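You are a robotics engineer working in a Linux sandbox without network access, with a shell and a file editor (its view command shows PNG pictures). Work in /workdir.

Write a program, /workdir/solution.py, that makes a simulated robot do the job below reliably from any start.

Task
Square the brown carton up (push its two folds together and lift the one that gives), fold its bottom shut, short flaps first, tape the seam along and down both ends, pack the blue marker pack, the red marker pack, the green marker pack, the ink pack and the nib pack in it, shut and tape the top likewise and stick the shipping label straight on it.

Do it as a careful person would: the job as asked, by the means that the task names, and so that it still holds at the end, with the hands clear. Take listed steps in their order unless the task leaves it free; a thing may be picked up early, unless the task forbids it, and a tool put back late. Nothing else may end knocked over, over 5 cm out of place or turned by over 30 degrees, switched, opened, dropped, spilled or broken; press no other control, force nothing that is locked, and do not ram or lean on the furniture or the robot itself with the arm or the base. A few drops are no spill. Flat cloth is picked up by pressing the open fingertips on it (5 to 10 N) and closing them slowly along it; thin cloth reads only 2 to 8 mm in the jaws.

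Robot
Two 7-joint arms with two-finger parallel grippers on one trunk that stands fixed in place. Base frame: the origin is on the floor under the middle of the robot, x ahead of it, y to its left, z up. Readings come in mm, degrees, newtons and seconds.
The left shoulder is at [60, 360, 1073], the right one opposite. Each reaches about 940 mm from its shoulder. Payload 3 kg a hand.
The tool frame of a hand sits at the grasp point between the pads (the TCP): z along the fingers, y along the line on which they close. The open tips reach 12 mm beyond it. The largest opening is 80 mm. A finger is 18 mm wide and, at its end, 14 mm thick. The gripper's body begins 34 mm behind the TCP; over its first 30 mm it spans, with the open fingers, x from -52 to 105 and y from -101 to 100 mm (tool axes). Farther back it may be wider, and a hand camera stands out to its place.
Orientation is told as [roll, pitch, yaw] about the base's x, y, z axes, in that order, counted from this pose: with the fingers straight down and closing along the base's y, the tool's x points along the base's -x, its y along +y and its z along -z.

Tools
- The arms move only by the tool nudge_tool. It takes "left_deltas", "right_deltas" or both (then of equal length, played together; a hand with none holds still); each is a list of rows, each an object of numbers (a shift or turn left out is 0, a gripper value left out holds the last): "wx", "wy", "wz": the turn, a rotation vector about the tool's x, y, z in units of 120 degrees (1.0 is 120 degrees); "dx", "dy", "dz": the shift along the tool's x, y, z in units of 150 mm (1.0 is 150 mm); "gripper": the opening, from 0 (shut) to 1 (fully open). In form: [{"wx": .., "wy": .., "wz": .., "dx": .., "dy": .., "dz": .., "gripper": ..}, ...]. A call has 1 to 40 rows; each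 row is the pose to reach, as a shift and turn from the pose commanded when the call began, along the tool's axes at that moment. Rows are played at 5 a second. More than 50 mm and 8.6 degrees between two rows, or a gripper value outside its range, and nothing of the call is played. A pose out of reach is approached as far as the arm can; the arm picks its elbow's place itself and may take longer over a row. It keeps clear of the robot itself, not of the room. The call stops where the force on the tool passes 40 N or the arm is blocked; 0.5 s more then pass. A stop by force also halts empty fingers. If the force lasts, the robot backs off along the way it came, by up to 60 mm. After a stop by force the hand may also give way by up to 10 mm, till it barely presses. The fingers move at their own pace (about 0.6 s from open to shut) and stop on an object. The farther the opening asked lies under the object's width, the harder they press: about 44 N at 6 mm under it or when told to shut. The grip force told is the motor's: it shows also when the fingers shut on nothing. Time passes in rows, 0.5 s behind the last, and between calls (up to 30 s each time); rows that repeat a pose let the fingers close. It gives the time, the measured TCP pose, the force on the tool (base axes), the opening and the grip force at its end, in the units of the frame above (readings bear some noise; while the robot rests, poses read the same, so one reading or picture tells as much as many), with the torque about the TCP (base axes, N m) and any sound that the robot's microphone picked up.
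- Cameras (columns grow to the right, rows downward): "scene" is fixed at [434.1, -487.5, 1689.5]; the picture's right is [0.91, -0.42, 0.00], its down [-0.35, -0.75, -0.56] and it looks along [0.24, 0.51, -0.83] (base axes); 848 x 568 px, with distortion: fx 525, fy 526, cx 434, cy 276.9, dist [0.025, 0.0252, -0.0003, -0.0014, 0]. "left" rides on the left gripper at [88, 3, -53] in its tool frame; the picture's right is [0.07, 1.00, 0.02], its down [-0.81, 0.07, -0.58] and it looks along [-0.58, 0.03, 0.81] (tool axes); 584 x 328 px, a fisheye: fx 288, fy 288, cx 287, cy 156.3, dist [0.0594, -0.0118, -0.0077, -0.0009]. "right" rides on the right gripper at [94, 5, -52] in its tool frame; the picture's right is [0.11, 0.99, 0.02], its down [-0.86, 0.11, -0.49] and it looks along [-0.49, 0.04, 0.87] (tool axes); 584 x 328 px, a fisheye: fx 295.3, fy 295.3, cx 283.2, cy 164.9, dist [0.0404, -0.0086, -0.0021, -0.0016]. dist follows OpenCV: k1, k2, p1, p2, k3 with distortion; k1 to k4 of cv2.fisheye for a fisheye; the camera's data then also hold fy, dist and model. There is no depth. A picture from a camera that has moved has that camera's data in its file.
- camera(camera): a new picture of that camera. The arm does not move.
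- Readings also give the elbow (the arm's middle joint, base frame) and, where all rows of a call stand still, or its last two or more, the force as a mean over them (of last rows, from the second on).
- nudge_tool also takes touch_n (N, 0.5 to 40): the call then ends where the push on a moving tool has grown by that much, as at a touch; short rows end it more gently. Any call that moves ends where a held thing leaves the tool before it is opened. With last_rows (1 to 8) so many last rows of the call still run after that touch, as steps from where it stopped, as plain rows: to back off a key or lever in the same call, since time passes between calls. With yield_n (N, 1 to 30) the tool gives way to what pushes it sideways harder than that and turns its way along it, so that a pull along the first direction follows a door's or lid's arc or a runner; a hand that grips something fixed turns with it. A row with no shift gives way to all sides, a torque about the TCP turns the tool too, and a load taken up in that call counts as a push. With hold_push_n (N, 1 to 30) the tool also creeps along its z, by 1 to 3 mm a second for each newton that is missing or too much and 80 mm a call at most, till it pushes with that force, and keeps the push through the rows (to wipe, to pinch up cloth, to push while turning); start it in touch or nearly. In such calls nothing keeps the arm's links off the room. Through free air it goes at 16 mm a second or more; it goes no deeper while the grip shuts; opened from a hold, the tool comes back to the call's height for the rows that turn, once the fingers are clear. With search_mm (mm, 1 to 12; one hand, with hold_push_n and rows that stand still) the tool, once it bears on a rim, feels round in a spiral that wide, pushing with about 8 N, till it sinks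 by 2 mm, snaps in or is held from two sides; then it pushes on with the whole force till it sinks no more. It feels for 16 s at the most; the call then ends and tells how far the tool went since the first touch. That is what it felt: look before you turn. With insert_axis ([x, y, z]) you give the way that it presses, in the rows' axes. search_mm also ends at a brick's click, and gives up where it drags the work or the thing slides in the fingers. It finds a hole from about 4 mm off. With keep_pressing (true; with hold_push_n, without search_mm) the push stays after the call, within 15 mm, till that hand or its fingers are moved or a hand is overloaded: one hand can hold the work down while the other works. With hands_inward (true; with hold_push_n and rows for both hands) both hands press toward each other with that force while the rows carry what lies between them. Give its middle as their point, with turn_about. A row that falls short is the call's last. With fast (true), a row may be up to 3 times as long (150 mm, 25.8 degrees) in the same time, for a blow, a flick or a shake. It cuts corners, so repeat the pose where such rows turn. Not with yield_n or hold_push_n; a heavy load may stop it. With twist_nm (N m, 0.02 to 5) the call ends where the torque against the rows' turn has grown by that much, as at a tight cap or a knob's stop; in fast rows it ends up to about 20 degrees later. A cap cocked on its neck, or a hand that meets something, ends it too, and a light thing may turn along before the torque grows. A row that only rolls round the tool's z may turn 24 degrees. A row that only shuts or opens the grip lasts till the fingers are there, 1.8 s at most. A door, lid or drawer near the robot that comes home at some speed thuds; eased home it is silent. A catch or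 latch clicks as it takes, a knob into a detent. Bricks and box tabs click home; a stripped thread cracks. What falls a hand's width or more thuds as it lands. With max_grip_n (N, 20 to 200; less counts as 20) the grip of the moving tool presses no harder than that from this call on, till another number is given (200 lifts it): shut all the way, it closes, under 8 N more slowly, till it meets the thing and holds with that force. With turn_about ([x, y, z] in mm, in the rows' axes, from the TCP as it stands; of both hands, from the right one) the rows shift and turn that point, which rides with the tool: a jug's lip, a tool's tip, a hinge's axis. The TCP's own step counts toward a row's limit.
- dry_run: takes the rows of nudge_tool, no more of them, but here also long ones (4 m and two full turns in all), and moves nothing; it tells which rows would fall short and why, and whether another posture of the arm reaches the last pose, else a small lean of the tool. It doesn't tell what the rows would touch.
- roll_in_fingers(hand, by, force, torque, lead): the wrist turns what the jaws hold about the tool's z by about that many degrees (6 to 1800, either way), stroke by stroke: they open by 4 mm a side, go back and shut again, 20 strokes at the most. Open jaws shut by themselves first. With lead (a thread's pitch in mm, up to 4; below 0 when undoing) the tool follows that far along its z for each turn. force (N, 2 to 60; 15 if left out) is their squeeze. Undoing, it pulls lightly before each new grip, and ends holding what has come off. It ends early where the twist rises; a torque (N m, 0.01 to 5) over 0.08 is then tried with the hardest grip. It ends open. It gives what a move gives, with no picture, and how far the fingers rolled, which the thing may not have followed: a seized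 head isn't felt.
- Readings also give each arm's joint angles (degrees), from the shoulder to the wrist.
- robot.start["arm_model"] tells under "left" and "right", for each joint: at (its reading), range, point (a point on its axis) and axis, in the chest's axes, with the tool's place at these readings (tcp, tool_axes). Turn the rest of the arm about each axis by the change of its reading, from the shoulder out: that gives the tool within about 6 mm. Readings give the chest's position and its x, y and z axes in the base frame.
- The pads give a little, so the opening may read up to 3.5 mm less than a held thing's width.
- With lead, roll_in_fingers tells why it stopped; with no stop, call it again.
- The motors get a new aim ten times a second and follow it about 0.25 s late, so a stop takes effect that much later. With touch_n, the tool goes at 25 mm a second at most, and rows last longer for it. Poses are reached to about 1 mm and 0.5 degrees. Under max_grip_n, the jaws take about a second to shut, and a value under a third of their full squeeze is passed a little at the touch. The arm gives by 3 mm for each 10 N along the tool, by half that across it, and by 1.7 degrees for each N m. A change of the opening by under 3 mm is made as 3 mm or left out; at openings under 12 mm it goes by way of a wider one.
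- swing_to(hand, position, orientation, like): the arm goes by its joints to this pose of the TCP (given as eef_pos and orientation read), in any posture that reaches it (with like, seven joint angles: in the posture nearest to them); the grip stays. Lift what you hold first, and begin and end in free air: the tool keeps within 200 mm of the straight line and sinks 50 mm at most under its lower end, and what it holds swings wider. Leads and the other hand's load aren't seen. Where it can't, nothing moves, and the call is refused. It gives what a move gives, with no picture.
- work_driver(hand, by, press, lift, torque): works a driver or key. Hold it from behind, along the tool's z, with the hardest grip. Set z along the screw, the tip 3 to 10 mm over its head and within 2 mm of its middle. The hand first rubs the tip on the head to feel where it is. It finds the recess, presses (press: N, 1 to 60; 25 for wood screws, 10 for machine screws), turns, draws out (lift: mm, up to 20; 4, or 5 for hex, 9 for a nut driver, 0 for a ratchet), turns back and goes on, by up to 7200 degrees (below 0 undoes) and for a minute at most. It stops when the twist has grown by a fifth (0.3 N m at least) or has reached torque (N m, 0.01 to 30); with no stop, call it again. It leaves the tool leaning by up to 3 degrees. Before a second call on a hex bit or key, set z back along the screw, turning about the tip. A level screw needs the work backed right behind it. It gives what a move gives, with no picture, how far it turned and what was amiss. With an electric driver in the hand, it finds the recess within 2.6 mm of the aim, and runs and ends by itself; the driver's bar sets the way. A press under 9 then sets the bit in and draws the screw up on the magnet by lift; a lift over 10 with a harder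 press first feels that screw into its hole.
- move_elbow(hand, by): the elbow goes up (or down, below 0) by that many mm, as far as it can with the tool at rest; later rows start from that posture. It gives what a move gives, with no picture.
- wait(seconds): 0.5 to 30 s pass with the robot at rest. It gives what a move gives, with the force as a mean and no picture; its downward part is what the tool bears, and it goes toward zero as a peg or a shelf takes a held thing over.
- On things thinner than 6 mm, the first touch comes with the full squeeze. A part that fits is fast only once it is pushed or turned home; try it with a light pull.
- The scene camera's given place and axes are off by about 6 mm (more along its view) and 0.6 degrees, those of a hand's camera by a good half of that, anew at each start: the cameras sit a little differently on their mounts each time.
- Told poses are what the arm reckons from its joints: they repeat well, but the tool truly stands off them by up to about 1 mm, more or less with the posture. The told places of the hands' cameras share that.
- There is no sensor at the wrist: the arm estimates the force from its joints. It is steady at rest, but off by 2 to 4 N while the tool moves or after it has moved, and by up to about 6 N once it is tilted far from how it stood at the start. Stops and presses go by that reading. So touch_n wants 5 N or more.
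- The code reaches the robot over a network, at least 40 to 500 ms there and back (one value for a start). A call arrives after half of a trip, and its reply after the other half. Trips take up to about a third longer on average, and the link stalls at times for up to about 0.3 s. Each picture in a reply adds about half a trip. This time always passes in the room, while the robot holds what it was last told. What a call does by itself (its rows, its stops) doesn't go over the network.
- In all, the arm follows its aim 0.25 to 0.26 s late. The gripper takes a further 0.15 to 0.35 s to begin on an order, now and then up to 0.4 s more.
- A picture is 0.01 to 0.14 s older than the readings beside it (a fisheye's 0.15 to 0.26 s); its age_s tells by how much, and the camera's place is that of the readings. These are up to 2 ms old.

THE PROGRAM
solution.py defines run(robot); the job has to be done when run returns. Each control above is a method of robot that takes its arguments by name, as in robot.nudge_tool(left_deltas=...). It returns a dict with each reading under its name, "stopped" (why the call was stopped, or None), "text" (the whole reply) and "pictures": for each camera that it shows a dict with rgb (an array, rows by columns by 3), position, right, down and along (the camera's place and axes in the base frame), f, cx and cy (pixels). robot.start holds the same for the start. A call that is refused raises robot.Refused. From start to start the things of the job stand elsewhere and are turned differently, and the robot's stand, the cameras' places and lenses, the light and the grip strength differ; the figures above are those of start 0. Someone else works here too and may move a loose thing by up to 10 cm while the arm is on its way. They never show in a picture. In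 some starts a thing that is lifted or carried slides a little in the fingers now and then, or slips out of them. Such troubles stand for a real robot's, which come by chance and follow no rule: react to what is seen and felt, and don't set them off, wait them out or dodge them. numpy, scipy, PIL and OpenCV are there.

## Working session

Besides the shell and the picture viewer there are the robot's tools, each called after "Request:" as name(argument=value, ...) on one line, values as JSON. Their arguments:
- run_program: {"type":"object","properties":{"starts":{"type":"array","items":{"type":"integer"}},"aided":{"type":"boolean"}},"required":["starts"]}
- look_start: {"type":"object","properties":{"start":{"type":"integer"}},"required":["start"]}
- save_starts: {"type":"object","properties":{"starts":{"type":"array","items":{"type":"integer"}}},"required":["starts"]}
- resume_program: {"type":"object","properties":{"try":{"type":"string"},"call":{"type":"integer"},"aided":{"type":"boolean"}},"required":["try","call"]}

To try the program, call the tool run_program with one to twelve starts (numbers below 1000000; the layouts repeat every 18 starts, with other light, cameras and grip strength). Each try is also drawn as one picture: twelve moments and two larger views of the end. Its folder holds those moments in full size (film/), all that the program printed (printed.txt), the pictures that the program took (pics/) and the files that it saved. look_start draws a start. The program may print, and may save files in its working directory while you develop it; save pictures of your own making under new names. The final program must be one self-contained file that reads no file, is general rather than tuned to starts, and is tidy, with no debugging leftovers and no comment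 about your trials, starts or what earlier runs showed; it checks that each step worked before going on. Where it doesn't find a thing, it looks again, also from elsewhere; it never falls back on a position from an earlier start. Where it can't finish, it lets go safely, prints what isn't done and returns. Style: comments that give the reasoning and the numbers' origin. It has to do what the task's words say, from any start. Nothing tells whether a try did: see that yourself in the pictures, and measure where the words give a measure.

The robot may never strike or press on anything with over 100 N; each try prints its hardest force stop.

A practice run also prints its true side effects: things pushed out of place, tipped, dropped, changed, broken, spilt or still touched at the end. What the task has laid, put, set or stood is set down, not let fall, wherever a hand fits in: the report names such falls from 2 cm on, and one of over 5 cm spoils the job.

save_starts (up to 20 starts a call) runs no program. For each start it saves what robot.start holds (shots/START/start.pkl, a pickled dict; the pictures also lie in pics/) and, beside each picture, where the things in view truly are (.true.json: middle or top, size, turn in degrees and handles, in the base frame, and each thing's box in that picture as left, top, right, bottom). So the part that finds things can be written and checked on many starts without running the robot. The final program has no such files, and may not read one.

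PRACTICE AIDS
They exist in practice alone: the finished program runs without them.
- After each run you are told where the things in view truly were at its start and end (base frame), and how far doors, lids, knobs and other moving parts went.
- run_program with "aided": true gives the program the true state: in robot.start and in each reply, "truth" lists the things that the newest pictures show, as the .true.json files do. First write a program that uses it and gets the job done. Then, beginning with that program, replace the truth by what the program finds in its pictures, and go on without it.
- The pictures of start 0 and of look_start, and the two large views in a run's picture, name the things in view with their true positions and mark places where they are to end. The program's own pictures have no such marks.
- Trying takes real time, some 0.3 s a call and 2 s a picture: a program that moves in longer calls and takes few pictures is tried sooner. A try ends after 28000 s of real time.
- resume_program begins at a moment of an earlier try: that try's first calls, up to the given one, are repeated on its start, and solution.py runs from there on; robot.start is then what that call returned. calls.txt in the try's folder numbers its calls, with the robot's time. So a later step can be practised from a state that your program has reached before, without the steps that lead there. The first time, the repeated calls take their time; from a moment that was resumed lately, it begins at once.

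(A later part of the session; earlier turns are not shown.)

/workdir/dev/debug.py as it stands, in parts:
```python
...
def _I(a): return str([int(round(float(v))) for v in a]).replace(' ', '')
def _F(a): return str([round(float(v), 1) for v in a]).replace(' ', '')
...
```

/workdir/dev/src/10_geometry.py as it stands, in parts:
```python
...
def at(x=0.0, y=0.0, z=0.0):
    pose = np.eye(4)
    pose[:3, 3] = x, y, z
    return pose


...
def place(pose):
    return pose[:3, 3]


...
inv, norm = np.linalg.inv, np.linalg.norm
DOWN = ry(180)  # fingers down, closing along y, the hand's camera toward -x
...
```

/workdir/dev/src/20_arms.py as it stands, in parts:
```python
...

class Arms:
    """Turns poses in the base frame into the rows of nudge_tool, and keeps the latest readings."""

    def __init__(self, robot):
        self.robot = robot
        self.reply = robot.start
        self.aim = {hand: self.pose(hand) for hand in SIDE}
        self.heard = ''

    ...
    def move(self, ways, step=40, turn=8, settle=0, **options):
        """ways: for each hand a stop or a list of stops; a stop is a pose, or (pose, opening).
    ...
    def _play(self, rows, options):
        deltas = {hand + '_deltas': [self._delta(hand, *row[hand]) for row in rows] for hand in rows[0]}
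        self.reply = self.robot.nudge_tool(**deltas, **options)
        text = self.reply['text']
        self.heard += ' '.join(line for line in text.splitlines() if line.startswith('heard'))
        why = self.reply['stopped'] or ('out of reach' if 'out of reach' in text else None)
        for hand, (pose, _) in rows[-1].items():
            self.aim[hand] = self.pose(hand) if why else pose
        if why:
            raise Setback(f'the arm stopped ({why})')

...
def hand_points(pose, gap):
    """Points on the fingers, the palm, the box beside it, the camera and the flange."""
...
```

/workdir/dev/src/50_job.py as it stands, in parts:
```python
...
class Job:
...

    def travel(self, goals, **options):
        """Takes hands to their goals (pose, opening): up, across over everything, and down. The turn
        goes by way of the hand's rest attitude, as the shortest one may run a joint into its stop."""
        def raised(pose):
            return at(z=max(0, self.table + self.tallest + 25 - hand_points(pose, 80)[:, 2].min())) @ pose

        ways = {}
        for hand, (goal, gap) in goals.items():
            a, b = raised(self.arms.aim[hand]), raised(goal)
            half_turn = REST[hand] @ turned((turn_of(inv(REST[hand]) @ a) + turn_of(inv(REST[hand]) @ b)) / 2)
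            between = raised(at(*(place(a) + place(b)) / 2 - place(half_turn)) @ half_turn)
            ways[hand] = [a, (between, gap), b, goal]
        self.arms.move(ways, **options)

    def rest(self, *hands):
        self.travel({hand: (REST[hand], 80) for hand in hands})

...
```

```bash
cd /workdir && cat dev/src/15_models.py dev/src/30_vision.py
```

```text
# ------------------------------------------------------------------------- sizes of the things

# The erected carton. Its frame stands on the table under its middle; x runs along the seam.
HALF_L, HALF_W, CARD, FLAP = 112.0, 77.0, 3.5, 74.0  # half length and width to the card's middle
TUBE = 251.0                                          # from flap tips to flap tips
FOLD = 185.0                                          # the flat carton, middle to either fold

# The tape gun as it lies on its side: x toward its nose, z up, origin under its middle.
HUB = np.array([(38.5 + 36 * cos(a), 10.5 + 36 * sin(a), 54) for a in range(0, 360, 15)])
HANDLE = block((-154, -30), (-29, -5), (15, 43))
GUN = [block((-14, 91), (-42, 63), (0, 58)), block((91, 154), (-63, -10), (0, 55)), block((-154, -14), (-29, -5), (0, 43))]
GUN_ROOM = block((-130, 20), (-118, 84), (0, 300))  # what the palm sweeps as it takes the gun up

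# The label's frame lies in its middle; its end toward -x sticks out of the feeder.
LABEL = block((-57, 57), (-38, 38), (0,))
FEEDER = block((-33, 87), (-60, 60), (-75, 0))

# Each pack's colour and nominal size; the true size, some percent off, is measured.
PACKS = {'blue marker pack': ('blue', (150, 53, 22)), 'red marker pack': ('red', (150, 53, 22)),
         'green marker pack': ('green', (150, 53, 22)), 'ink pack': ('yellow', (76, 43, 41)),
         'nib pack': ('white', (76, 43, 41))}


def brick(length, width, height):
    return block((-length / 2, length / 2), (-width / 2, width / 2), (0, height))


# The flat carton, its bottom flaps toward -x: the walls, the back flaps on top and the front flaps below.
FLAT = [block((-50.5, 50.5), (-FOLD, FOLD), (2, 8)), block((-TUBE / 2, TUBE / 2), (2.5 - FOLD, 35), (8, 11)),
        block((-TUBE / 2, TUBE / 2), (0, FOLD - 2.5), (CARD,)), block((-122, 122), (0, FOLD - 2.5), (9,))]


def lying_tube(angle):
    """The carton on its front wall, its side walls raised by this angle. Origin under that wall."""
    return np.vstack([block((-TUBE / 2, TUBE / 2), np.array((-113.5, 113.5)) - k * 2 * HALF_W * cos(angle),
                            (k * (2 * HALF_W * sin(angle) + CARD),)) for k in (0, 1)])


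def standing_box(hinge, longs, shorts, skew=0.0):
    """The standing carton up to the long flaps' hinges, and its upper flaps. Their angles count
    inward from upright and are given for the -y and +y, and for the -x and +x flap."""
    leaf = lambda half: block((-half, half), (-CARD / 2, CARD / 2), (0, FLAP))
    parts = [brick(2 * HALF_L + CARD, 2 * HALF_W + CARD, hinge - 2)]
    parts += [apply(at(0, s * HALF_W, hinge) @ rx(s * angle), leaf(107.5)) for s, angle in zip((-1, 1), longs)]
    parts += [apply(at(s * HALF_L, 0, hinge - CARD) @ ry(-s * angle) @ rz(90), leaf(72.5)) for s, angle in zip((-1, 1), shorts)]
    return [part + part[:, 1:2] * (sin(skew), cos(skew) - 1, 0) for part in parts]


# Height of the long flaps' hinges: upside down on its open top flaps, and upright on its shut bottom.
HINGE_BOTTOM, HINGE_TOP = 177.0, 106.0


# -------------------------------------------------------------------------------------- vision

# Middle and half width of the hue, and the saturation of an edge pixel that is half table.
HUES = {'brown': (29, 16, 0.27), 'red': (0, 18, 0.42), 'green': (138, 35, 0.27),
        'blue': (219, 30, 0.33), 'yellow': (50, 13, 0.5)}


def camera_pose(picture):
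    pose = at(*picture['position'])
    axes = np.column_stack([picture[key] for key in ('right', 'down', 'along')])
    pose[:3, :3] = Rotation.from_matrix(axes).as_matrix()
    return pose


def ramp(value, width):
    return np.clip(0.5 + value / width, 0, 1).astype(np.float32)


def filled(shape, outlines):
    """A mask with the convex hull of each set of picture points filled in."""
    mask = np.zeros(shape, np.uint8)
    for points in outlines:
        cv2.fillConvexPoly(mask, cv2.convexHull(np.round(points * 16).astype(np.int32)), 1, shift=4)
    return mask


def sheet(xs, ys, z):
    """A level grid of points, x along its columns and y along its rows."""
    return np.dstack(np.broadcast_arrays(*np.meshgrid(xs, ys), float(z)))


class View:
    """One picture of a hand's fisheye camera."""

    def __init__(self, hand, picture, tool, gap):
        self.hand, self.rgb, self.pose = hand, picture['rgb'].astype(np.float32), camera_pose(picture)
        self.lens = np.array([[picture['f'], 0, picture['cx']], [0, picture['fy'], picture['cy']], [0, 0, 1]])
        self.dist = np.array(picture['dist'], float)
        fingers = [np.vstack([block((-12, 12), (s * (gap / 2 - 5), s * (gap / 2 + 20)), (16,)),
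                              block((-16, 16), (s * (gap / 2 - 5), s * (gap / 2 + 40)), (-25,))]) for s in (1, -1)]
        self.clear = 1 - filled(self.rgb.shape[:2], [self.pixels(apply(tool, f)) for f in fingers]).astype(np.float32)

    def pixels(self, points):
        x, y, z = np.moveaxis(apply(inv(self.pose), points), -1, 0)
        off = np.hypot(x, y) + 1e-9
        angle = np.arctan2(off, z)
        scale = angle * np.polyval(np.r_[self.dist[::-1], 1], np.minimum(angle, 1.3) ** 2) / off
        return np.stack([x * scale, y * scale], -1) * np.diag(self.lens)[:2] + self.lens[:2, 2]

    def sample(self, layer, points):
        return cv2.remap(layer, self.pixels(points).astype(np.float32), None, cv2.INTER_LINEAR)

    def balance(self, table):
        """Scales the colours so that the grey table top reads 1: that takes out light and colour cast."""
        ground = sheet(range(540, 950, 10), range(-550, 550, 10), table)
        seen = self.sample(self.rgb, ground)[self.sample(self.clear, ground) > 0.99]
        grey = seen[seen[:, 0] < 1.25 * seen[:, 2]]
        self.rgb = self.rgb / np.median(grey if len(grey) > 50 else self.rgb.reshape(-1, 3), axis=0)

    def evidence(self, colour):
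        """+1 where the picture has this colour, -1 where it has not, 0 behind the hand's own fingers."""
        hue, saturation, value = cv2.split(cv2.cvtColor(cv2.GaussianBlur(self.rgb, (0, 0), 0.6), cv2.COLOR_RGB2HSV))
        if colour == 'white':
            mask = ramp(value - 1.7, 0.8) * ramp(0.28 - saturation, 0.1)
        else:
            middle, width, least = HUES[colour]
            mask = ramp(saturation - least, 0.25) * ramp(width - abs(wrap(hue - middle)), 6)
        # Print is enclosed by the thing's own colour, so small holes are filled.
        outlines, nesting = cv2.findContours((mask > 0.5).astype(np.uint8), cv2.RETR_CCOMP, cv2.CHAIN_APPROX_SIMPLE)
        for n, outline in enumerate(outlines):
            if nesting[0, n, 3] >= 0 and colour != 'brown':
                cv2.drawContours(mask, [outline], 0, 1, cv2.FILLED)
        return (2 * mask - 1) * self.clear


def from_above(views, colour, points):
    """The mean evidence of the views at these points."""
    seen = sum(view.sample(view.clear, points) for view in views)
    return sum(view.sample(view.evidence(colour), points) for view in views) / np.maximum(seen, 1)


def search(views, colour, parts, floor, xs, ys, yaws):
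    """Slides the thing's plan over the views. The best pose has the colour inside and none around."""
    cell = 3
    xs, ys = np.arange(*xs, cell), np.arange(*ys, cell)
    plan = from_above(views, colour, sheet(xs, ys, floor + np.vstack(parts)[:, 2].mean()))
    half = int(norm(np.vstack(parts)[:, :2], axis=1).max() / cell) + 8
    found = []
    for angle in yaws:
        inside = filled((2 * half + 1,) * 2, [apply(rz(angle), part)[:, :2] / cell + half for part in parts])
        around = cv2.dilate(inside, None, iterations=7) - cv2.dilate(inside, None, iterations=2)
        match = cv2.filter2D(plan, -1, inside / inside.sum() - around / around.sum())
        _, best, _, (column, row) = cv2.minMaxLoc(match)
        found.append((best, xs[column], ys[row], angle))
    return max(found)[1:]


def fit(views, colour, shape, guess, spread):
    """Varies shape's arguments until its outline covers the most of the colour and the least else.
    shape gives convex parts in the base frame; spread is the first step of each argument.
    Returns the arguments and the mean evidence within the outline (1 is a full match)."""
    points = np.vstack(shape(*guess))
    middle = (points.min(0) + points.max(0)) / 2
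    reach = norm(points - middle, axis=1).max() + 4 * max(spread)
    crops = []
    for view in views:  # redrawn as by a pinhole camera aimed at the thing, so straight edges stay straight
        ray = middle - place(view.pose)
        camera = at(*place(view.pose)) @ rz(bearing(ray)) @ ry(np.degrees(np.arccos(ray[2] / norm(ray)))) @ rz(20)
        half = int(500 * min(reach / norm(ray), 0.8))
        grid = np.arange(-half, half + 1)
        crop = view.sample(view.evidence(colour), apply(camera, sheet(grid, grid, 500)))
        if crop.any():
            crops.append((inv(camera), half, crop))

    def covered(steps):
        parts = shape(*guess + steps * spread)
        for to_camera, half, crop in crops:
            outlines = [500 * p[:, :2] / p[:, 2:] + half for p in (apply(to_camera, part) for part in parts)]
            yield crop[filled(crop.shape, outlines).view(bool)]

    steps = np.zeros(len(guess))
    for size in (1, -0.5, 0.2):
        simplex = np.vstack([steps, steps + size * np.eye(len(steps))])
        steps = minimize(lambda s: -sum(float(c.sum()) for c in covered(s)), steps, method='Nelder-Mead',
                         options={'initial_simplex': simplex, 'xatol': abs(size) / 12, 'fatol': np.inf}).x
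    inside = np.concatenate([[0], *covered(steps)])
    return guess + steps * spread, inside.sum() / max(np.count_nonzero(inside), 200)


def mount_errors(views, height):
    """The cameras sit a few mm off their told places. Rays to the same detail from several views
    have to meet; this gives the shift and turn of each camera that makes them do so."""
    ground = sheet(range(450, 1100), range(-600, 600), height)
    sift, details = cv2.SIFT_create(600, contrastThreshold=0.012, enable_precise_upscale=True), []
    for view in views:  # in plans of the table the details stand the same way up in all views
        grey = np.clip(110 * np.sqrt(view.sample(view.rgb, ground).mean(2)), 0, 255).astype(np.uint8)
        usable = cv2.erode((view.sample(view.clear, ground) > 0.99).astype(np.uint8), None, iterations=12)
        spots = {spot.pt: cv2.KeyPoint(*spot.pt, spot.size, 0, 0, spot.octave) for spot in sift.detect(grey, usable)}
        spots, looks = sift.compute(grey, [spot for spot in spots.values() if spot.size < 14])
        details.append((np.array([(*spot.pt, 0) for spot in spots]).reshape(-1, 3) + ground[0, 0], looks))
    pairs = []
    for (i, (here, a)), (j, (there, b)) in itertools.combinations(enumerate(details), 2):
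        if len(here) and len(there):
            near = (norm(here[:, None] - there, axis=2) < 70).astype(np.uint8)
            pairs += [(i, j, *here[m[0].queryIdx], *there[m[0].trainIdx]) for m in cv2.BFMatcher().knnMatch(a, b, 2, near)
                      if len(m) == 2 and m[0].distance < min(0.75 * m[1].distance, 260)]
    if len(pairs) < 60:
        raise Setback('too few details to check the cameras by')
    pairs = np.array(pairs)

    def errors(x):
        return {hand: at(*x[6 * n:6 * n + 3] * 3) @ turned(x[6 * n + 3:6 * n + 6] * 0.35) for n, hand in enumerate(SIDE)}

    def misses(x, limit):
        error = errors(x)
        change = np.array([view.pose @ error[view.hand] @ inv(view.pose) for view in views])
        eyes, rays = np.array([place(view.pose) for view in views]), []
        for index, points in ((pairs[:, 0].astype(int), pairs[:, 2:5]), (pairs[:, 1].astype(int), pairs[:, 5:])):
            rays += [np.einsum('nij,nj->ni', change[index, :3, :3], p) + change[index, :3, 3] for p in (eyes[index], points)]
        across = np.cross(rays[1] - rays[0], rays[3] - rays[2])
        miss = np.sum((rays[2] - rays[0]) * across, 1) / norm(across, axis=1)
        # False pairs count no more than limit. x is in units of the told error and is itself kept small.
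        return np.r_[miss / np.hypot(1, miss / limit), 0.7 * x]

    x = np.zeros(12)
    for limit in (4, 1.5, 0.7):
        x = least_squares(misses, x, args=(limit,)).x
    return errors(x)


def near_edge(views, table):
    """The table's near edge, as a pose with x pointing onto the table: the sharpest long step from
    the lighter floor to the dark top."""
    found = []
    for angle in range(-14, 15):
        ground = apply(at(500, 0, 0) @ rz(angle), sheet(range(-120, 120, 2), range(-400, 400, 8), table))
        steps = []
        for view in views:
            light = np.log(view.sample(view.rgb[..., 2], ground) + 0.1)
            light[view.sample(view.clear, ground) < 0.99] = np.nan
            steps.append(np.clip(light[:, :-3] - light[:, 3:], -0.15, 0.15))
        profile = np.nansum(steps, axis=(0, 1))
        found.append((profile.max(), angle, 2 * profile.argmax() - 117))
    _, angle, x = max(found)
    return at(500, 0, table) @ rz(angle) @ at(x)


def bare_places(views, lid):
    """Counts the places along the seam and 50 mm down both ends that look no different from the card
    beside them. Tape is more orange, or paler where it glares. lid lies in the middle of the top."""
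    end = HALF_L + CARD / 2
    places = [lid @ at(along) for along in np.linspace(-102, 102, 12)]
    places += [lid @ at(s * end, 0, -down) @ ry(s * 90) for s in (1, -1) for down in (12, 30, 48)]
    patches = [sheet(range(-4, 5), np.r_[-far:-near, near:far], 0) for near, far in ((7, 16), (32, 42))]

    def taped(view, spot):
        inside, beside = (view.sample(view.rgb, apply(spot, patch)).mean((0, 1)) + 0.05 for patch in patches)
        in_sight = apply(inv(spot), place(view.pose))[2] > 0 and all(view.sample(view.clear, apply(spot, p)).all() for p in patches)
        return in_sight and norm(np.log(inside / beside)) > 0.15

    return sum(not any(taped(view, spot) for view in views) for spot in places)


class Eyes:
    def __init__(self, robot, arms):
        self.robot, self.arms = robot, arms
        self.mount = {hand: inv(arms.pose(hand)) @ camera_pose(robot.start['pictures'][hand]) for hand in SIDE}
        self.error = {hand: at() for hand in SIDE}

    def viewpoint(self, hand, attitude, target, distance):
        """The hand's pose, turned as given, from which its camera looks at target."""
        return at(*target - apply(attitude @ self.mount[hand], (0, 0, distance))) @ attitude

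    def shoot(self, hand, table):
        view = View(hand, self.robot.camera(camera=hand)['pictures'][hand], self.arms.pose(hand), self.arms.gap(hand))
        view.pose = view.pose @ self.error[hand]
        view.balance(table)
        return view
```

```bash
cd /workdir && cat dev/build.py dev/debug.py dev/kin.py dev/x.py dev/l.sh dev/q.sh dev/pics.py dev/off.py dev/lay.py; ls; ls runs | tail -5
```

```text
#!/usr/bin/env python3
"""build.py final | build.py [last=N] [from=RUN:STEP] [x=extra.py]"""
import sys, glob, pickle, base64, py_compile
o = dict(a.split('=') for a in sys.argv[1:] if '=' in a)
src = ''.join(open(f).read() for f in sorted(glob.glob('/workdir/dev/src/*.py')))
open('/workdir/dev/sol.py', 'w').write(src)
if 'final' not in sys.argv:
    res = None
    if 'from' in o:
        r, i = o['from'].split(':'); d = glob.glob(f'/workdir/runs/{int(r):03d}_*')[0]
        n, st = pickle.load(open(f'{d}/state{i}.pkl', 'rb'))
        res = (n, int(i), base64.b64encode(pickle.dumps(st)).decode())
        print('resume', d.split('/')[-1], 'call', n)
    src += open('/workdir/dev/debug.py').read() + f"\nRESUME = {res!r}\nLAST = {o.get('last', 99)}\n"
    if 'x' in o: src += open('/workdir/dev/' + o['x']).read()
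open('/workdir/solution.py', 'w').write(src)
py_compile.compile('/workdir/solution.py', doraise=True)


# ======================= DEV HARNESS (not in the final program) =======================
import builtins, pickle, base64, sys, time, traceback
np.set_printoptions(precision=1, suppress=True, linewidth=200)
_LOG = []
def print(*a):
    if not _LOG: _LOG.append(open('log.txt', 'w'))
    builtins.print(*a, file=_LOG[0], flush=True)
def _I(a): return str([int(round(float(v))) for v in a]).replace(' ', '')
def _F(a): return str([round(float(v), 1) for v in a]).replace(' ', '')
class Spy:
    def __init__(s, robot, n):
        s.r, s.n, s.start, s.Refused, s.truth, s.fresh = robot, n, robot.start, robot.Refused, {}, []
        s.trace = open('trace.txt', 'w'); s.shots = open('shots.pkl', 'wb'); s.job = None; s.step = ''
        s.note(robot.start)
    def note(s, rep):
        tr = rep.get('truth')
        if tr:
            if isinstance(tr, dict): tr = tr.get('things', tr)
            if isinstance(tr, dict): tr = [x for v in tr.values() for x in (v['things'] if isinstance(v, dict) else v)]
            s.fresh = tr
            for x in tr: s.truth[x['name']] = x
    def carton(s):
        T = {x['name']: x for x in s.fresh}; o = ''
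        c = T.get('brown carton')
        if c: o += f" c={_I(c['centre'])},{c['yaw']:.0f},{c['tilt']}"
        for n, x in sorted(T.items()):
            if 'now' in x and abs(x['now']) > 1.5 and not ('back wall' in n and 'brown carton left wall' in T):
                o += ' ' + ''.join(w[0] for w in n.split()[2:4]) + f"={x['now']:.0f}"
        return o
    def __getattr__(s, name):
        def call(**kw):
            f = sys._getframe(1); where = []
            while f:
                if isinstance(f.f_locals.get('self'), Job): where.append(f'{f.f_code.co_name}:{f.f_lineno}')
                f = f.f_back
            s.n += 1
            rep = getattr(s.r, name)(**kw); s.note(rep)
            line = f"{s.n} {'<'.join(where[:2])}"
            if name == 'camera':
                p = dict(rep['pictures'][kw['camera']]); p['png'] = cv2.imencode('.png', p.pop('rgb'))[1]
                pickle.dump(dict(n=s.n, step=s.step, where=where, hand=kw['camera'], pic=p, truth=s.fresh, gap=s.job.arms.gap(kw['camera']) if kw['camera'] in SIDE else 0), s.shots); s.shots.flush()
                line += ' cam ' + kw['camera']
            elif name == 'dry_run':
                line += ' dry ' + rep['text'][:200].replace('\n', '|')
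            else:
                for h in SIDE:
                    F = rep[h + '_wrist_force']
                    if h + '_deltas' in kw:
                        d = kw[h + '_deltas'][-1]
                        aim = apply(s.job.arms.aim[h], np.array([d['dx'], d['dy'], d['dz']]) * 150)
                        line += f" {h[0].upper()}{_I(aim - (0, 0, getattr(s.job, 'table', 0)))} e{_F(rep[h + '_eef_pos'] - aim)} F{_I(F)} g{rep[h + '_finger_gap']:.1f} T{_F(rep[h + '_torque'])} q{_I(rep[h + '_joint angles'])}"
                    elif norm(F) > 7: line += f" {h[0]}F{_I(F)}"
                line += s.carton() if 'tap' not in s.step else s.carton()[:22]
                g = [x for x in s.fresh if x['name'] == 'red tape gun']
                if g and 18 < rep['right_finger_gap'] < 32 and 'tap' in s.step:
                    ro, pi, he = rep['right_orientation']; G = inv(at(*rep['right_eef_pos']) @ rz(he) @ ry(pi) @ rx(ro) @ DOWN @ inv(GUN_GRIP))
                    line += ' G' + _I(apply(G, g[0]['centre']) - (0, 0, 29)) + _I(apply(G, g[0]['handles'][0]) - (-94, -17, 29))
                extra = [l for l in rep['text'].split('\n') if not l.startswith(('left_', 'right_', 'chest', 't:', 'left joints allow', 'right joints allow'))]
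                if extra or rep['stopped']: line += f" !! {rep['stopped'] or ''} " + '|'.join(extra)[:260]
            builtins.print(line, file=s.trace, flush=True)
            return rep
        return call
def run(robot):
    global SPY
    n, first, state = RESUME if RESUME else (0, 0, None)
    SPY = Spy(robot, n)
    if state:
        job = Job.__new__(Job); d = pickle.loads(base64.b64decode(state))
        job.longs = job.shorts = (0, 0); job.__dict__.update(d['job']); job.arms = Arms.__new__(Arms); job.eyes = Eyes.__new__(Eyes)
        job.arms.__dict__.update(d['arms'], robot=SPY); job.eyes.__dict__.update(d['eyes'], robot=SPY, arms=job.arms)
    else:
        job = Job(SPY)
    SPY.job = job; t0 = time.time()
    strip = lambda o: {k: v for k, v in o.__dict__.items() if k not in ('robot', 'arms', 'eyes')}
    def save(i):
        a = strip(job.arms); a['reply'] = {k: v for k, v in a['reply'].items() if k not in ('pictures', 'truth')}
        pickle.dump((SPY.n, dict(job=strip(job), arms=a, eyes=strip(job.eyes))), open(f'state{i}.pkl', 'wb'))
    try:
        for i, (name, step) in list(enumerate(job.steps()))[first:LAST]:
            save(i); SPY.step = name
            print(f'== {i} {name} call={SPY.n} t={job.arms.reply["t"]:.0f} real={time.time() - t0:.0f}' + SPY.carton())
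            step()
            save(i + 1)
        print(f'== end call={SPY.n} t={job.arms.reply["t"]:.0f} real={time.time() - t0:.0f}' + SPY.carton())
        if 'extra' in globals(): extra(job)
    except Exception as e:
        print('FAILED', SPY.n, repr(e), '' if isinstance(e, Setback) else traceback.format_exc()[-900:])
_locate = Job.locate
def _truth_pose(name, near):
    key = {'flat carton': 'brown carton', 'tape gun': 'red tape gun', 'label': 'shipping label'}.get(name, name)
    if 'marker' in name: c = [x for x in SPY.fresh if x['name'] == 'marker pack']
    else: c = [SPY.truth[key]] if key in SPY.truth else []
    if not c: return None
    x = min(c, key=lambda x: norm(np.array(x['centre']) - place(near)))
    T = at(*x['centre'][:2], x['foot_top_z'][0]) @ rz(x['yaw'] + (90 if name in ('flat carton', 'label') else 0))
    return T @ at(0, -75) if name == 'flat carton' else T
def _loc(self, views, name, *a, **k):
    P = _locate(self, views, name, *a, **k); T = _truth_pose(name, P)
    print(f'  {name}:', _I(np.r_[place(P)[:2], yaw(P)]), '' if T is None else 'err ' + _F(np.r_[place(P) - place(T), wrap(yaw(P) - yaw(T), 180)]))
    return P
Job.locate = _loc

def _truth_box(job):
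    T = {x['name']: x for x in SPY.fresh}; c = T.get('brown carton')
    if not c: return ''
    e = -apply(inv(job.box), c['centre']); e[1] -= np.sign(e[1]) * HALF_W; e[2] += job.hinge - 52
    return 'err ' + _F(np.r_[e, wrap(yaw(job.box) - c['yaw'], 180)])
_find = Job.find_box
def _fb(self, *a, **k):
    old = self.box; r = _find(self, *a, **k)
    print('  box:', _I(np.r_[place(self.box)[:2], yaw(self.box)]), 'moved', _I(np.r_[place(inv(old) @ self.box)[:2], yaw(inv(old) @ self.box)]), _I(self.longs), _truth_box(self), SPY.carton().split(' ', 2)[-1].replace('=90', ''))
    return r
Job.find_box = _fb
import numpy as np
from scipy.spatial.transform import Rotation as Rot
LO=np.array([-164,-99,-164,6,-164,-33,-209.]);HI=np.array([164,99,164,174,164,179,119.])
def rz(a): c,s=np.cos(a),np.sin(a); return np.array([[c,-s,0],[s,c,0],[0,0,1]])
def ry(a): c,s=np.cos(a),np.sin(a); return np.array([[c,0,s],[0,1,0],[-s,0,c]])
M=np.diag([1,-1,1.])
def chain(q):
    q=np.radians(q); P=[];A=[]
    p=np.array([60,-360,1073.]);R=np.eye(3)
    P.append(p);A.append(R[:,2]);R=R@rz(q[0])
    P.append(p);A.append(R[:,1]);R=R@ry(q[1])
    p=p+R@[0,0,316];P.append(p);A.append(R[:,2]);R=R@rz(q[2])
    p=p+R@[82.5,0,0];P.append(p);A.append(R[:,1]);R=R@ry(q[3])
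    p=p+R@[-82.5,0,384];P.append(p);A.append(R[:,2]);R=R@rz(q[4])
    P.append(p);A.append(R[:,1]);R=R@ry(q[5])
    p=p+R@[-88,0,107];P.append(p);A.append(R[:,2]);R=R@rz(q[6])
    return p+R@[0,0,100],R,np.array(P),np.array(A)
def fk(h,q):
    p,R,P,A=chain(q)
    return (p,R,P) if h=='right' else (M@p,M@R@M,P@M)
QN=np.array([0,20,0,110,0,60,-45.])
def ik(h,p,R,q0,it=60):
    if h=='left': p,R=M@p,M@R@M
    q=np.array(q0,float)
    for i in range(it):
        pp,RR,P,A=chain(q)
        e=np.r_[(p-pp)/200,Rot.from_matrix(R@RR.T).as_rotvec()]
        J=np.vstack([np.cross(A,pp-P).T/200,A.T])
        Ji=J.T@np.linalg.inv(J@J.T+1e-3*np.eye(6))
        u=(2*q-LO-HI)/(HI-LO)
        n=-(0.03*u+0.3*u**7)*(i<it-10)
        dq=Ji@e+(np.eye(7)-Ji@J)@n
        q=np.clip(q+np.clip(np.degrees(dq),-8,8),LO,HI)
    pp,RR,P,A=chain(q)
    return q,np.linalg.norm(p-pp),np.degrees(Rot.from_matrix(R@RR.T).magnitude())
def follow(h,poses,q=None,verbose=True):
    q=np.array([0,10,0,120,0,50,0.]) if q is None else q
    out=[]
    for p,R in poses:
        p0,R0,_=fk(h,q); rv=Rot.from_matrix(R0.T@R).as_rotvec()
        n=int(max(np.linalg.norm(p-p0)/40,np.degrees(np.linalg.norm(rv))/10))+1
        worst=0
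        for k in range(1,n+1):
            q,e,a=ik(h,p0+(p-p0)*k/n,R0@Rot.from_rotvec(rv*k/n).as_matrix(),q,20); worst=max(worst,e,a)
        out.append((q,worst))
        if verbose: print(np.round(p),np.round(q).astype(int),'margin %.0f'%min((q-LO).min(),(HI-q).min(),q[3]-27),'ERR %.0f'%worst if worst>1 else '')
    return out
if __name__=='__main__':
    print(fk('right',[32.41,-13.69,9.45,131.68,2.53,61.87,40.42])[:2]); print(fk('left',[-30.1,-28.2,23.3,148.1,12.4,58.8,-15.9])[:2])

def extra(job):
    job.tallest = 180
    B = job.box
    job.look({'left': (rz(-15) @ ry(-15) @ DOWN, apply(B, (-100, 0, 150)), 240)})
    job.rest('left')
    job.look({'right': (rz(125) @ ry(-5) @ DOWN, apply(B, (90, -20, 150)), 220)})
#!/bin/bash
# l.sh [n runs] [trace tail lines] [width]: logs of the last n runs
for d in $(ls -d /workdir/runs/* | sort -V | tail -${1:-1}); do echo "#### $(basename $d)"; cat $d/log.txt | cut -c1-${3:-260}
[ -n "$2" ] && grep -v ' cam ' $d/trace.txt | tail -$2 | sed -E "s/ (bb|fb|lb|rb|lw|rw|bw)=90//g; ${4:-s/ T\[[^]]*\]//g; s/ q\[[^]]*\]//g}" | cut -c1-${3:-260}; done; true
#!/bin/bash
# q.sh [n]: calls whose joints come within 12 deg of a limit
python3 - ${1:-1} <<'P'
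import glob,re,sys
LO=[-164,-99,-164,20,-164,-33,-209];HI=[164,99,164,174,164,179,119]
for d in sorted(glob.glob('/workdir/runs/*'),key=lambda d:int(d.split('/')[-1].split('_')[0]))[-int(sys.argv[1]):]:
    seen={}
    for l in open(d+'/trace.txt'):
        for h,q in re.findall(r' ([LR])\[.*? q\[(.*?)\]',l):
            q=list(map(int,q.split(',')))
            if any(a<lo+12 or a>hi-12 for a,lo,hi in zip(q,LO,HI)) or abs(q[0])>80: seen[re.sub(r':\d+','',l.split()[1])+h]=f"{l.split()[0]}{q}".replace(' ','')
    print(d.split('/')[-1],'; '.join(f'{k} {v}' for k,v in seen.items()))
P
"""pics.py run first last cols scale"""
from off import *
r,a,b,c,s=sys.argv[1:6]
S=shots(r)[int(a):(int(b) or None)]
ims=[]
for x in S:
    im=cv2.imdecode(x['pic']['png'],1)[::-1,::-1,::-1]; im=cv2.resize(im,None,fx=float(s),fy=float(s),interpolation=cv2.INTER_CUBIC)
    cv2.putText(im,f"{x['n']} {x['hand']}",(4,14),0,.5,(0,255,255)); ims.append(im)
out(ims,int(c))
"""offline helpers: views of a run"""
import sys; sys.path.insert(0,'/workdir/dev')
from sol import *
import pickle, glob, json, time
from tools import hcat, vcat
np.set_printoptions(precision=1, suppress=True, linewidth=200)
def rundir(r): return glob.glob(f'/workdir/runs/{int(r):03d}_*')[0]
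def shots(r):
    out=[]
    with open(rundir(r)+'/shots.pkl','rb') as f:
        while True:
            try: out.append(pickle.load(f))
            except EOFError: return out
def state(r,i=None):
    fs=sorted(glob.glob(rundir(r)+'/state*.pkl'),key=lambda f:int(f.split('state')[-1][:-4]))
    return pickle.load(open(fs[-1] if i is None else rundir(r)+f'/state{i}.pkl','rb'))[1]
def mkview(s,st,table=None,raw=False):
    p=dict(s['pic']); p['rgb']=cv2.imdecode(p['png'],1); h=s['hand']
    v=View(h,p,camera_pose(p)@inv(st['eyes']['mount'][h]),s['gap'])
    if not raw: v.pose=v.pose@st['eyes']['error'][h]
    v.balance(table or st['job']['table']); v.s=s
    return v
def show(v,parts=(),col=(0,255,255),s=1):
    im=np.clip(v.rgb[...,::-1]*70,0,255).astype(np.uint8); im=cv2.resize(im,None,fx=s,fy=s,interpolation=cv2.INTER_CUBIC if s>1 else cv2.INTER_AREA)
    for p in parts:
        q=apply(inv(v.pose),p); h=cv2.convexHull((q[:,:2]/q[:,2:]).astype(np.float32),returnPoints=False)[:,0]
        P=np.vstack([np.linspace(p[a],p[b],12) for a,b in zip(h,np.roll(h,-1))])
        cv2.polylines(im,[np.round(((v.pixels(P)+.5)*s-.5)*16).astype(np.int32)],True,col,1,cv2.LINE_AA,4)
    return im
def ev(v,c,s=1): return cv2.resize(cv2.cvtColor(((v.evidence(c)+1)*127).astype(np.uint8),cv2.COLOR_GRAY2BGR),None,fx=s,fy=s,interpolation=cv2.INTER_AREA)
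def out(ims,cols): cv2.imwrite('/workdir/tmp/m.png',vcat([hcat(ims[i:i+cols]) for i in range(0,len(ims),cols)]))
from tools import *
def things(s):
    out={}
    for c in ('scene','left','right'):
        d=json.load(open(f'/workdir/shots/{s}/pics/000_{c}.true.json'))
        for x in (d if isinstance(d,list) else d['things']):
            out[(x['name'],tuple(x.get('centre',())))]=x
    return list(out.values())
if __name__=='__main__':
  ims=[]
  for s in range(18):
    T=things(s); z=min(x['foot_top_z'][0] for x in T if 'foot_top_z' in x)
    c=load(f'/workdir/shots/{s}/pics/000_scene.png')
    sc=.42
    im=ortho(c,(0,0,z),(0,-1,0),(-1,0,0),(-620,660),(-1130,-430),sc,0)
    px=lambda p:(int((620-p[1])*sc),int((1130-p[0])*sc))
    for x in T:
        if 'size' in x and 'centre' in x:
            R=rot('z',x['yaw']); a,b=x['size'][0]/2,x['size'][1]/2
            P=[V(*x['centre'])+R@V(i*a,j*b,0) for i,j in((1,1),(1,-1),(-1,-1),(-1,1))]
            if x['name']=='brown carton': P=[V(*x['centre'])+R@V(i,j*125.5,0) for i,j in((260,1),(260,-1),(-110,-1),(-110,1))]
            cv2.polylines(im,[np.array([px(p) for p in P])],True,(0,255,255),1)
    for y in(360,-360): cv2.circle(im,px((60,y)),int(785*sc),(255,128,0),1)
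    cv2.drawMarker(im,px((650,0)),(0,0,255),0,8)
    cv2.putText(im,str(s),(5,20),0,.7,(0,0,255),2); ims.append(im)
  cv2.imwrite('/workdir/tmp/m.png',vcat([hcat(ims[i:i+3]) for i in range(0,18,3)]))
__pycache__
dev
pics
runs
shots
solution.py
start0
tmp
053_start42
054_start42
055_start42
056_start42
057_start42
```

```bash
cd /workdir && grep -h "swing" -A3 dev/lib.py | head -30; tail -4 runs/057_start42/trace.txt | cut -c1-400; nproc; grep -n "== " runs/055_start42/log.txt runs/050*/log.txt runs/053*/log.txt | cut -c1-150
```

```text
    def swing(self, h, p, R, like=None):
        o = Rot.from_matrix(R @ R0.T).as_euler('xyz', degrees=True)
        kw = {} if like is None else dict(like=[float(a) for a in like])
        self.n += 1
        rep = self.note(self.r.swing_to(hand=h, position=[float(a) for a in p], orientation=[float(a) for a in o], **kw))
        self.cmd[h] = self.pose(h) if rep['stopped'] else (np.array(p, float), R)
        return rep

143 tumble:958 L[691,39,210] e[1.0,6.3,-0.8] F[-2,11,0] g36.6 T[0.0,-0.1,-0.2] q[-137,-50,139,99,120,103,91] R[691,-131,210] e[2.1,-5.6,-0.2] F[0,-9,-4] g36.0 T[0.4,0.2,0.8] q[-45,62,60,102,52,55,94] c=[667,-122,889],172,90 bb=90 fb=90 lb=90 lw=90
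144 tumble:960 L[691,39,179] e[0.6,5.5,-0.7] F[-1,10,3] g36.6 T[0.3,0.0,-0.2] q[-135,-55,137,98,124,105,90] R[691,-131,179] e[1.5,-5.9,0.2] F[-1,-8,-4] g36.0 T[0.4,0.1,0.6] q[-44,65,58,101,50,55,93] c=[667,-123,858],-179,90 bb=90 fb=90 lb=90 lw=90 rb=90
145 tumble:961 L[691,70,179] e[-0.1,-0.2,0.1] F[-2,0,1] g36.6 T[0.3,0.1,-0.0] q[-137,-55,136,99,123,108,90] R[691,-162,179] e[-0.1,0.4,0.9] F[-1,1,-3] g35.7 T[0.5,0.3,0.6] q[-46,64,58,101,49,58,93] c=[667,-123,857],90,90 bb=90 fb=90 lb=90 lw=90 rb=90
146 travel:628<look:647 L[585,147,531] e[82.0,-58.8,-131.0] F[-2,0,0] g80.1 T[-0.0,0.1,-0.1] q[-141,-48,125,76,106,131,76] R[580,-229,541] e[90.0,53.5,-144.1] F[-2,2,-2] g80.1 T[0.4,0.1,0.4] q[-65,19,74,120,89,53,119] c=[667,-123,857],90,90 bb=90 fb=90 lb=90 lw=90 rb=90 !!  right hand out of reach, approached as far as the arm can: row 11 (row 11: joint 7 at its end (1 is at the shoulder); short b
2
runs/055_start42/log.txt:1:== 7 taping the bottom call=105 t=251 real=0 c=[650,-119,870],-15,90 bb=32 fb=33 lb=85 lw=90 rb=85 rw=90
runs/055_start42/log.txt:4:== 8 putting the tape gun back call=130 t=334 real=94 c=[651,-119,870],-16,90 bb=90 fb=90 lb=90 lw=90 rb=90 rw=90
runs/055_start42/log.txt:5:== end call=134 t=347 real=104 c=[651,-119,870],-16,90 fb=90 lb=90 lw=90 rb=90 rw=90
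runs/050_start42/log.txt:1:== 0 looking the table over call=0 t=0 real=0 c=[697,68,746],-93,0 bw=178 rw=2
runs/050_start42/log.txt:10:== 1 squaring the carton up call=15 t=19 real=22 c=[697,68,746],-93,0 lw=2
runs/050_start42/log.txt:14:== 2 standing the carton up call=53 t=112 real=96 lw=82 rw=82
runs/050_start42/log.txt:16:== end call=56 t=115 real=99 c=[642,-66,746],-89,0 lw=82 rw=82
runs/053_start42/log.txt:1:== 2 standing the carton up call=53 t=112 real=0 c=[642,-66,746],-89,0 lw=82 rw=82
runs/053_start42/log.txt:4:== 3 folding the short bottom flaps call=63 t=140 real=26 c=[565,-14,870],-90,90 lw=81 rw=81
runs/053_start42/log.txt:5:== 4 folding the long bottom flaps call=67 t=153 real=35 c=[565,-28,870],-90,90 lb=56 lw=89 rb=55 rw=89
runs/053_start42/log.txt:7:== 5 turning the bottom seam to the robot call=87 t=206 real=87 c=[565,-25,870],-89,90 bb=30 fb=33 lb=85 lw=90 rb=85
runs/053_start42/log.txt:10:== 6 taking the tape gun call=96 t=230 real=107 c=[650,-119,870],-15,90 bb=32 fb=33 lb=85 lw=90 rb=85 rw=90
runs/053_start42/log.txt:13:== 7 taping the bottom call=105 t=251 real=122 c=[650,-119,870],-15,90 bb=32 fb=33 lb=85 lw=90 rb=85 rw=90
runs/053_start42/log.txt:15:== 8 putting the tape gun back call=153 t=356 real=256 c=[725,-125,870],2,90 bb=90 fb=90 lb=90 lw=90 rb=90 rw=90
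runs/053_start42/log.txt:16:== end call=157 t=369 real=268 c=[725,-125,870],2,90 bb=90 fb=90 lb=90 lw=90 rb=90
```

```bash
cd /workdir && python3 - <<'P'
import re
p='dev/src/20_arms.py'; s=open(p).read()
s=s.replace('''        self.reply = self.robot.nudge_tool(**deltas, **options)
        text = self.reply['text']
        self.heard += ' '.join(line for line in text.splitlines() if line.startswith('heard'))
        why = self.reply['stopped'] or ('out of reach' if 'out of reach' in text else None)
        for hand, (pose, _) in rows[-1].items():
            self.aim[hand] = self.pose(hand) if why else pose
''','''        self._note(self.robot.nudge_tool(**deltas, **options), {hand: pose for hand, (pose, _) in rows[-1].items()})

    def swing(self, hand, pose):
        """Goes by the joints and arrives elbow up; a series of straight moves can leave the arm twisted."""
        angles = Rotation.from_matrix((pose @ DOWN)[:3, :3]).as_euler('xyz', degrees=True)
        self._note(self.robot.swing_to(hand=hand, position=place(pose).tolist(), orientation=angles.tolist(), like=ELBOW_UP), {hand: pose})

    def _note(self, reply, goals):
        self.reply, text = reply, reply['text']
        self.heard += ' '.join(line for line in text.splitlines() if line.startswith('heard'))
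        why = reply['stopped'] or ('out of reach' if 'out of reach' in text else None)
        for hand, pose in goals.items():
            self.aim[hand] = self.pose(hand) if why else pose
''')
s=s.replace('''class Arms:''','''ELBOW_UP = [20, 30, 0, 100, 0, 60, -45]  # joint angles; the last is the middle of its range


class Arms:''')
open(p,'w').write(s)
p='dev/src/50_job.py'; s=open(p).read()
a=s.index('    def travel('); b=s.index('    def rest(')
s=s[:a]+'''    def raised(self, pose):
        """The pose lifted over everything, with room for the 50 mm that a swing may sink."""
        return at(z=max(0, self.table + self.tallest + 60 - hand_points(pose, 80)[:, 2].min())) @ pose

    def travel(self, goals, **options):
        """Takes hands to their goals (pose, opening): up, across over everything, and down."""
        self.arms.move({hand: self.raised(self.arms.aim[hand]) for hand in goals})
        for hand, (goal, _) in goals.items():
            self.arms.swing(hand, self.raised(goal))
        self.arms.move({hand: [(self.raised(goal), gap), goal] for hand, (goal, gap) in goals.items()}, **options)

'''+s[b:]
open(p,'w').write(s)
p='dev/debug.py'; s=open(p).read()
s=s.replace('''                    elif norm(F) > 7:''','''                    elif name == 'swing_to' and kw['hand'] == h:
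                        line += f" {h[0].upper()}{_I(np.array(kw['position']) - (0, 0, s.job.table))} swing e{_F(np.array(rep[h + '_eef_pos']) - kw['position'])} F{_I(F)} t{rep['t'] - s.job.arms.reply['t']:.1f} q{_I(rep[h + '_joint angles'])}"
                    elif norm(F) > 7:''')
open(p,'w').write(s)
P
python3 dev/build.py from=57:11
```

```text
resume 057_start42 call 145
```

Request:
resume_program(try="057_start42", call=145, aided=true)

```text
start 42: the program ran to its end; ended at 463 s after 34 calls; force stops 0; side effects: none; picture: runs/058_start42/film.png
truly, at the start (base frame, mm): brown carton middle [697.0, 68.0, 746.0], turned -93.0 degrees; marker pack middle [612.0, 304.0, 755.0], turned -94.0 degrees; brown carton inside top [652.0, 70.0, 822.0], turned -93.0 degrees; marker pack middle [799.0, 295.0, 755.0], turned -76.0 degrees; marker pack middle [705.0, 258.0, 755.0], turned -105.0 degrees; ink pack middle [911.0, 237.0, 764.0], turned -113.0 degrees; nib pack middle [862.0, 393.0, 764.0], turned -84.0 degrees; shipping label middle [869.0, -442.0, 819.0], turned -85.0 degrees; brown carton right bottom flap middle [603.0, -113.0, 748.0], turned to -0.0 degrees (shut 90.0, open 0.0); brown carton back bottom flap middle [601.0, -78.0, 755.0], turned to 0.0 degrees (shut 90.0, open 0.0); brown carton right wall middle [688.0, -117.0, 748.0], turned to 2.0 degrees (shut 90.0, open 0.0); brown carton back wall middle [690.0, -82.0, 755.0], turned to 178.0 degrees (shut 90.0, open 0.0); red tape gun middle [691.0, -283.0, 773.0], turned -8.0 degrees; brown carton right top flap middle [773.0, -121.0, 748.0], turned to -0.0 degrees (shut 90.0, open 0.0); brown carton back top flap middle [779.0, -86.0, 755.0], turned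 to 0.0 degrees (shut 90.0, open 0.0); brown carton front bottom flap middle [608.0, 72.0, 746.0], turned to 0.0 degrees (shut 90.0, open 0.0)
truly, at the end (base frame, mm): brown carton middle [571.0, -50.0, 796.0], turned 90.0 degrees; marker pack middle [612.0, 304.0, 755.0], turned -94.0 degrees; brown carton inside top [648.0, -50.0, 752.0], turned 90.0 degrees; marker pack middle [799.0, 295.0, 755.0], turned -76.0 degrees; marker pack middle [705.0, 258.0, 755.0], turned -105.0 degrees; ink pack middle [911.0, 237.0, 764.0], turned -113.0 degrees; nib pack middle [862.0, 393.0, 764.0], turned -84.0 degrees; shipping label middle [869.0, -442.0, 819.0], turned -85.0 degrees; brown carton right top flap middle [648.0, 62.0, 881.0], turned to 0.2 degrees (shut 90.0, open 0.0); brown carton left top flap middle [648.0, -162.0, 881.0], turned to 0.0 degrees (shut 90.0, open 0.0); brown carton front top flap middle [538.0, -50.0, 866.0], turned to -60.3 degrees (shut 90.0, open 0.0); brown carton right wall middle [648.0, 62.0, 796.0], turned to 89.9 degrees (shut 90.0, open 0.0); brown carton left wall middle [648.0, -162.0, 796.0], turned to 89.9 degrees (shut 90.0, open 0.0); brown carton back top flap middle [759.0, -50.0, 863.0], turned to -64.8 degrees (shut 90.0, open 0.0)
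truly, parts that move: brown carton right bottom flap turns from 90 (shut) to 0 (open) degrees: -0 at the start, -0 to 90 on the way, 89.9 at the end; brown carton back bottom flap turns from 90 (shut) to 0 (open) degrees: 0 at the start, 0 to 90.3 on the way, 90.2 at the end; brown carton right wall turns from 90 (shut) to 0 (open) degrees: 2 at the start, 2 to 89.9 on the way, 89.9 at the end; brown carton back wall turns from 90 (shut) to 0 (open) degrees: 178 at the start, 90.1 to 178 on the way, 90.1 at the end; brown carton right top flap turns from 90 (shut) to 0 (open) degrees: -0 at the start, -0 to 0.2 on the way, 0.2 at the end; brown carton back top flap turns from 90 (shut) to 0 (open) degrees: 0 at the start, -123.4 to 1.5 on the way, -64.8 at the end; brown carton front bottom flap turns from 90 (shut) to 0 (open) degrees: 0 at the start, 0 to 90.1 on the way, 90.1 at the end; brown carton front top flap turns from 90 (shut) to 0 (open) degrees: 0.2 at the start, -115.2 to 0.2 on the way, -60.3 at the end
```

```bash
cd /workdir && dev/l.sh 1 40 330 's/ T\[[^]]*\]//g'
```

```text
#### 058_start42
== 11 standing the carton on its bottom call=145 t=377 real=0 c=[667,-123,857],90,90 bb=90 fb=90 lb=90 lw=90 rb=90
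  box: [716,-47,180] moved [0,-1,0] [22,23] err [1.4,-1.3,4.8,89.8] lb lw
station [640.  -50.  744.6]
== 12 folding the long top flaps out call=161 t=422 real=36 c=[565,-51,796],90,90 bb=90 fb=90 lb=90 lw=90
  box: [642,-51,-90] moved [1,2,0] [1,5] err [-0.2,-0.0,2.6,-0.0] lw rw
  box: [647,-50,-90] moved [-1,6,0] [-62,-67] err [-0.3,-0.5,2.6,-0.0] bt=-65 ft=-60 lw rw
== end call=179 t=462 real=61 c=[571,-50,796],90,90 bt=-65 ft=-60 lw=90 rw=90
146 travel:632<look:654 L[691,70,396] e[0.4,-0.9,-0.1] F[-1,0,1] g36.6 q[-127,-34,124,102,115,102,106] R[691,-162,396] e[-0.0,0.1,-0.0] F[-1,0,-3] g35.7 q[-56,46,72,104,56,61,109] c=[667,-123,857],90,90
147 travel:634<look:654 L[585,147,531] swing e[0.3,-0.5,-0.4] F[-1,1,1] t5.2 q[16,-3,4,95,7,80,-41] c=[667,-123,857],90,90
148 travel:634<look:654 R[580,-229,541] swing e[-0.2,-0.2,0.4] F[1,1,1] t4.7 q[11,-8,0,98,8,83,-49] c=[667,-123,857],90,90
149 travel:635<look:654 L[585,147,531] e[0.2,-0.4,-0.1] F[-2,-1,1] g80.1 q[16,-3,4,95,7,80,-41] R[580,-229,541] e[-0.2,-0.2,0.5] F[1,1,1] g80.1 q[11,-8,0,98,8,83,-49] c=[667,-123,857],90,90
152 travel:632<stand:814 L[585,147,531] e[0.3,-0.4,-0.1] F[-2,-1,1] g80.1 q[16,-3,4,95,7,80,-41] R[580,-229,541] e[-0.2,-0.2,0.5] F[1,1,1] g80.1 q[11,-8,0,98,8,83,-49] c=[667,-123,857],90,90
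153 travel:634<stand:814 L[450,400,335] swing e[-0.1,0.5,-0.4] F[0,-1,2] t2.4 q[-10,-28,4,145,2,63,-53] c=[667,-123,857],90,90
154 travel:634<stand:814 R[496,-47,411] swing e[0.4,-0.1,0.3] F[-1,3,4] t3.8 q[-24,-38,63,141,-113,29,64] c=[667,-123,857],90,90
155 travel:635<stand:814 L[450,400,335] e[0.0,-0.0,0.1] F[0,0,0] g80.1 q[-10,-28,4,145,2,63,-53] R[496,-47,226] e[0.8,-0.2,0.2] F[-2,2,4] g50.1 q[-55,-35,107,143,-116,49,85] c=[667,-123,857],90,90
156 pinch:641<stand:815 R[566,-47,226] e[-0.3,-0.1,0.3] F[0,3,5] g50.1 q[-70,-40,112,134,-122,44,89] c=[667,-123,857],90,90
157 pinch:642<stand:815 R[566,-47,226] e[-0.4,-0.1,0.2] F[0,4,5] g3.3 q[-70,-40,112,134,-122,44,89] c=[666,-123,858],-178,90
158 stand:819<stand_upright:973 R[640,-162,236] e[-0.3,0.2,0.3] F[0,-1,-1] g3.3 q[-8,19,29,110,-11,54,26] c=[564,-56,867],90,90 lt=-6
159 stand:821<stand_upright:973 R[640,-162,150] e[0.4,-0.5,2.1] F[-2,-1,4] g3.3 q[-6,26,26,113,-16,44,29] c=[565,-51,796],90,90
160 let_go:647<stand:822 R[640,-162,150] e[-0.5,0.0,0.4] F[-1,-1,1] g30.3 q[-6,26,26,113,-16,44,29] c=[565,-51,796],90,90
161 let_go:648<stand:822 R[640,-162,200] e[-0.2,0.4,0.4] F[-1,1,-1] g30.3 q[-7,21,27,112,-13,49,27] c=[565,-51,796],90,90
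162 travel:632<look:654 L[450,400,335] e[0.0,0.2,-0.1] F[0,0,0] g80.1 q[-10,-28,4,145,2,63,-53] R[640,-162,252] e[0.1,0.4,0.3] F[-1,-1,1] g30.3 q[-8,17,28,110,-10,55,25] c=[565,-51,796],90,90
163 travel:634<look:654 L[505,143,417] swing e[-0.4,-0.7,-0.3] F[0,0,1] t2.1 q[23,-17,1,126,7,63,-39] c=[565,-51,796],90,90
164 travel:634<look:654 R[500,-233,427] swing e[-0.2,0.6,0.5] F[0,0,1] t2.8 q[13,-23,0,130,9,66,-50] c=[565,-51,796],90,90
165 travel:635<look:654 L[505,143,417] e[-0.1,-0.1,-0.6] F[1,0,1] g80.1 q[23,-17,1,126,8,62,-39] R[500,-233,427] e[-0.3,0.2,0.5] F[0,0,1] g79.8 q[13,-23,0,130,9,66,-50] c=[565,-51,796],90,90
168 travel:632<fold_out:986 L[505,143,417] e[-0.1,-0.1,-0.6] F[1,0,1] g80.1 q[23,-17,1,126,8,62,-39] R[500,-233,427] e[-0.3,0.2,0.5] F[0,0,1] g79.8 q[13,-23,0,130,9,66,-50] c=[565,-51,796],90,90
169 travel:634<fold_out:986 L[577,-51,255] swing e[-0.6,-0.3,0.1] F[-2,0,0] t3.0 q[98,31,-61,115,18,32,31] c=[565,-51,796],90,90
170 travel:634<fold_out:986 R[705,-51,253] swing e[-0.0,-0.3,0.0] F[0,0,0] t3.5 q[-15,65,76,67,-55,93,-132] c=[565,-51,796],90,90
171 travel:635<fold_out:986 L[577,-51,211] e[0.5,0.7,0.5] F[0,-2,1] g0.0 q[94,34,-56,116,21,27,30] R[705,-51,212] e[0.1,0.1,-0.0] F[0,0,1] g0.0 q[-15,67,73,70,-56,89,-131] c=[565,-51,796],90,90
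172 fold_out:987 L[513,-51,90] e[-0.2,-0.2,2.5] F[0,1,5] g0.0 q[83,37,-39,118,32,29,24] R[768,-51,90] e[-0.1,0.9,4.4] F[-1,1,7] g0.0 q[-13,74,63,71,-74,65,-127] c=[571,-50,796],90,90 bt=-123 ft=-115
173 fold_out:988 L[526,-51,156] e[0.4,-0.0,0.7] F[-1,0,-1] g0.0 q[93,33,-50,121,24,25,30] R[755,-51,156] e[0.1,-0.6,0.0] F[-1,0,1] g0.0 q[-10,72,67,63,-62,80,-134] c=[571,-50,796],90,90 bt=-65 ft=-60
174 travel:632<look:654 L[526,-51,254] e[-0.4,-0.0,-0.2] F[0,0,0] g0.0 q[104,24,-64,120,14,36,35] R[755,-51,252] e[-0.1,-0.4,0.5] F[-1,0,1] g0.0 q[-9,66,71,58,-59,89,-136] c=[571,-50,796],90,90 bt=-65 ft=-60
175 travel:634<look:654 L[507,142,417] swing e[-0.0,-0.1,0.3] F[-1,-1,-1] t3.3 q[24,-17,0,126,7,63,-39] c=[571,-50,796],90,90 bt=-65 ft=-60
176 travel:634<look:654 R[502,-233,427] swing e[0.1,0.4,0.2] F[-2,0,-1] t3.6 q[14,-23,-1,130,8,66,-49] c=[571,-50,796],90,90 bt=-65 ft=-60
177 travel:635<look:654 L[507,142,417] e[0.3,-0.1,-0.1] F[1,-1,0] g79.8 q[24,-17,1,126,7,62,-39] R[502,-233,427] e[-0.1,0.1,0.5] F[-2,0,-1] g80.1 q[14,-23,-1,129,8,66,-50] c=[571,-50,796],90,90 bt=-65 ft=-60
```

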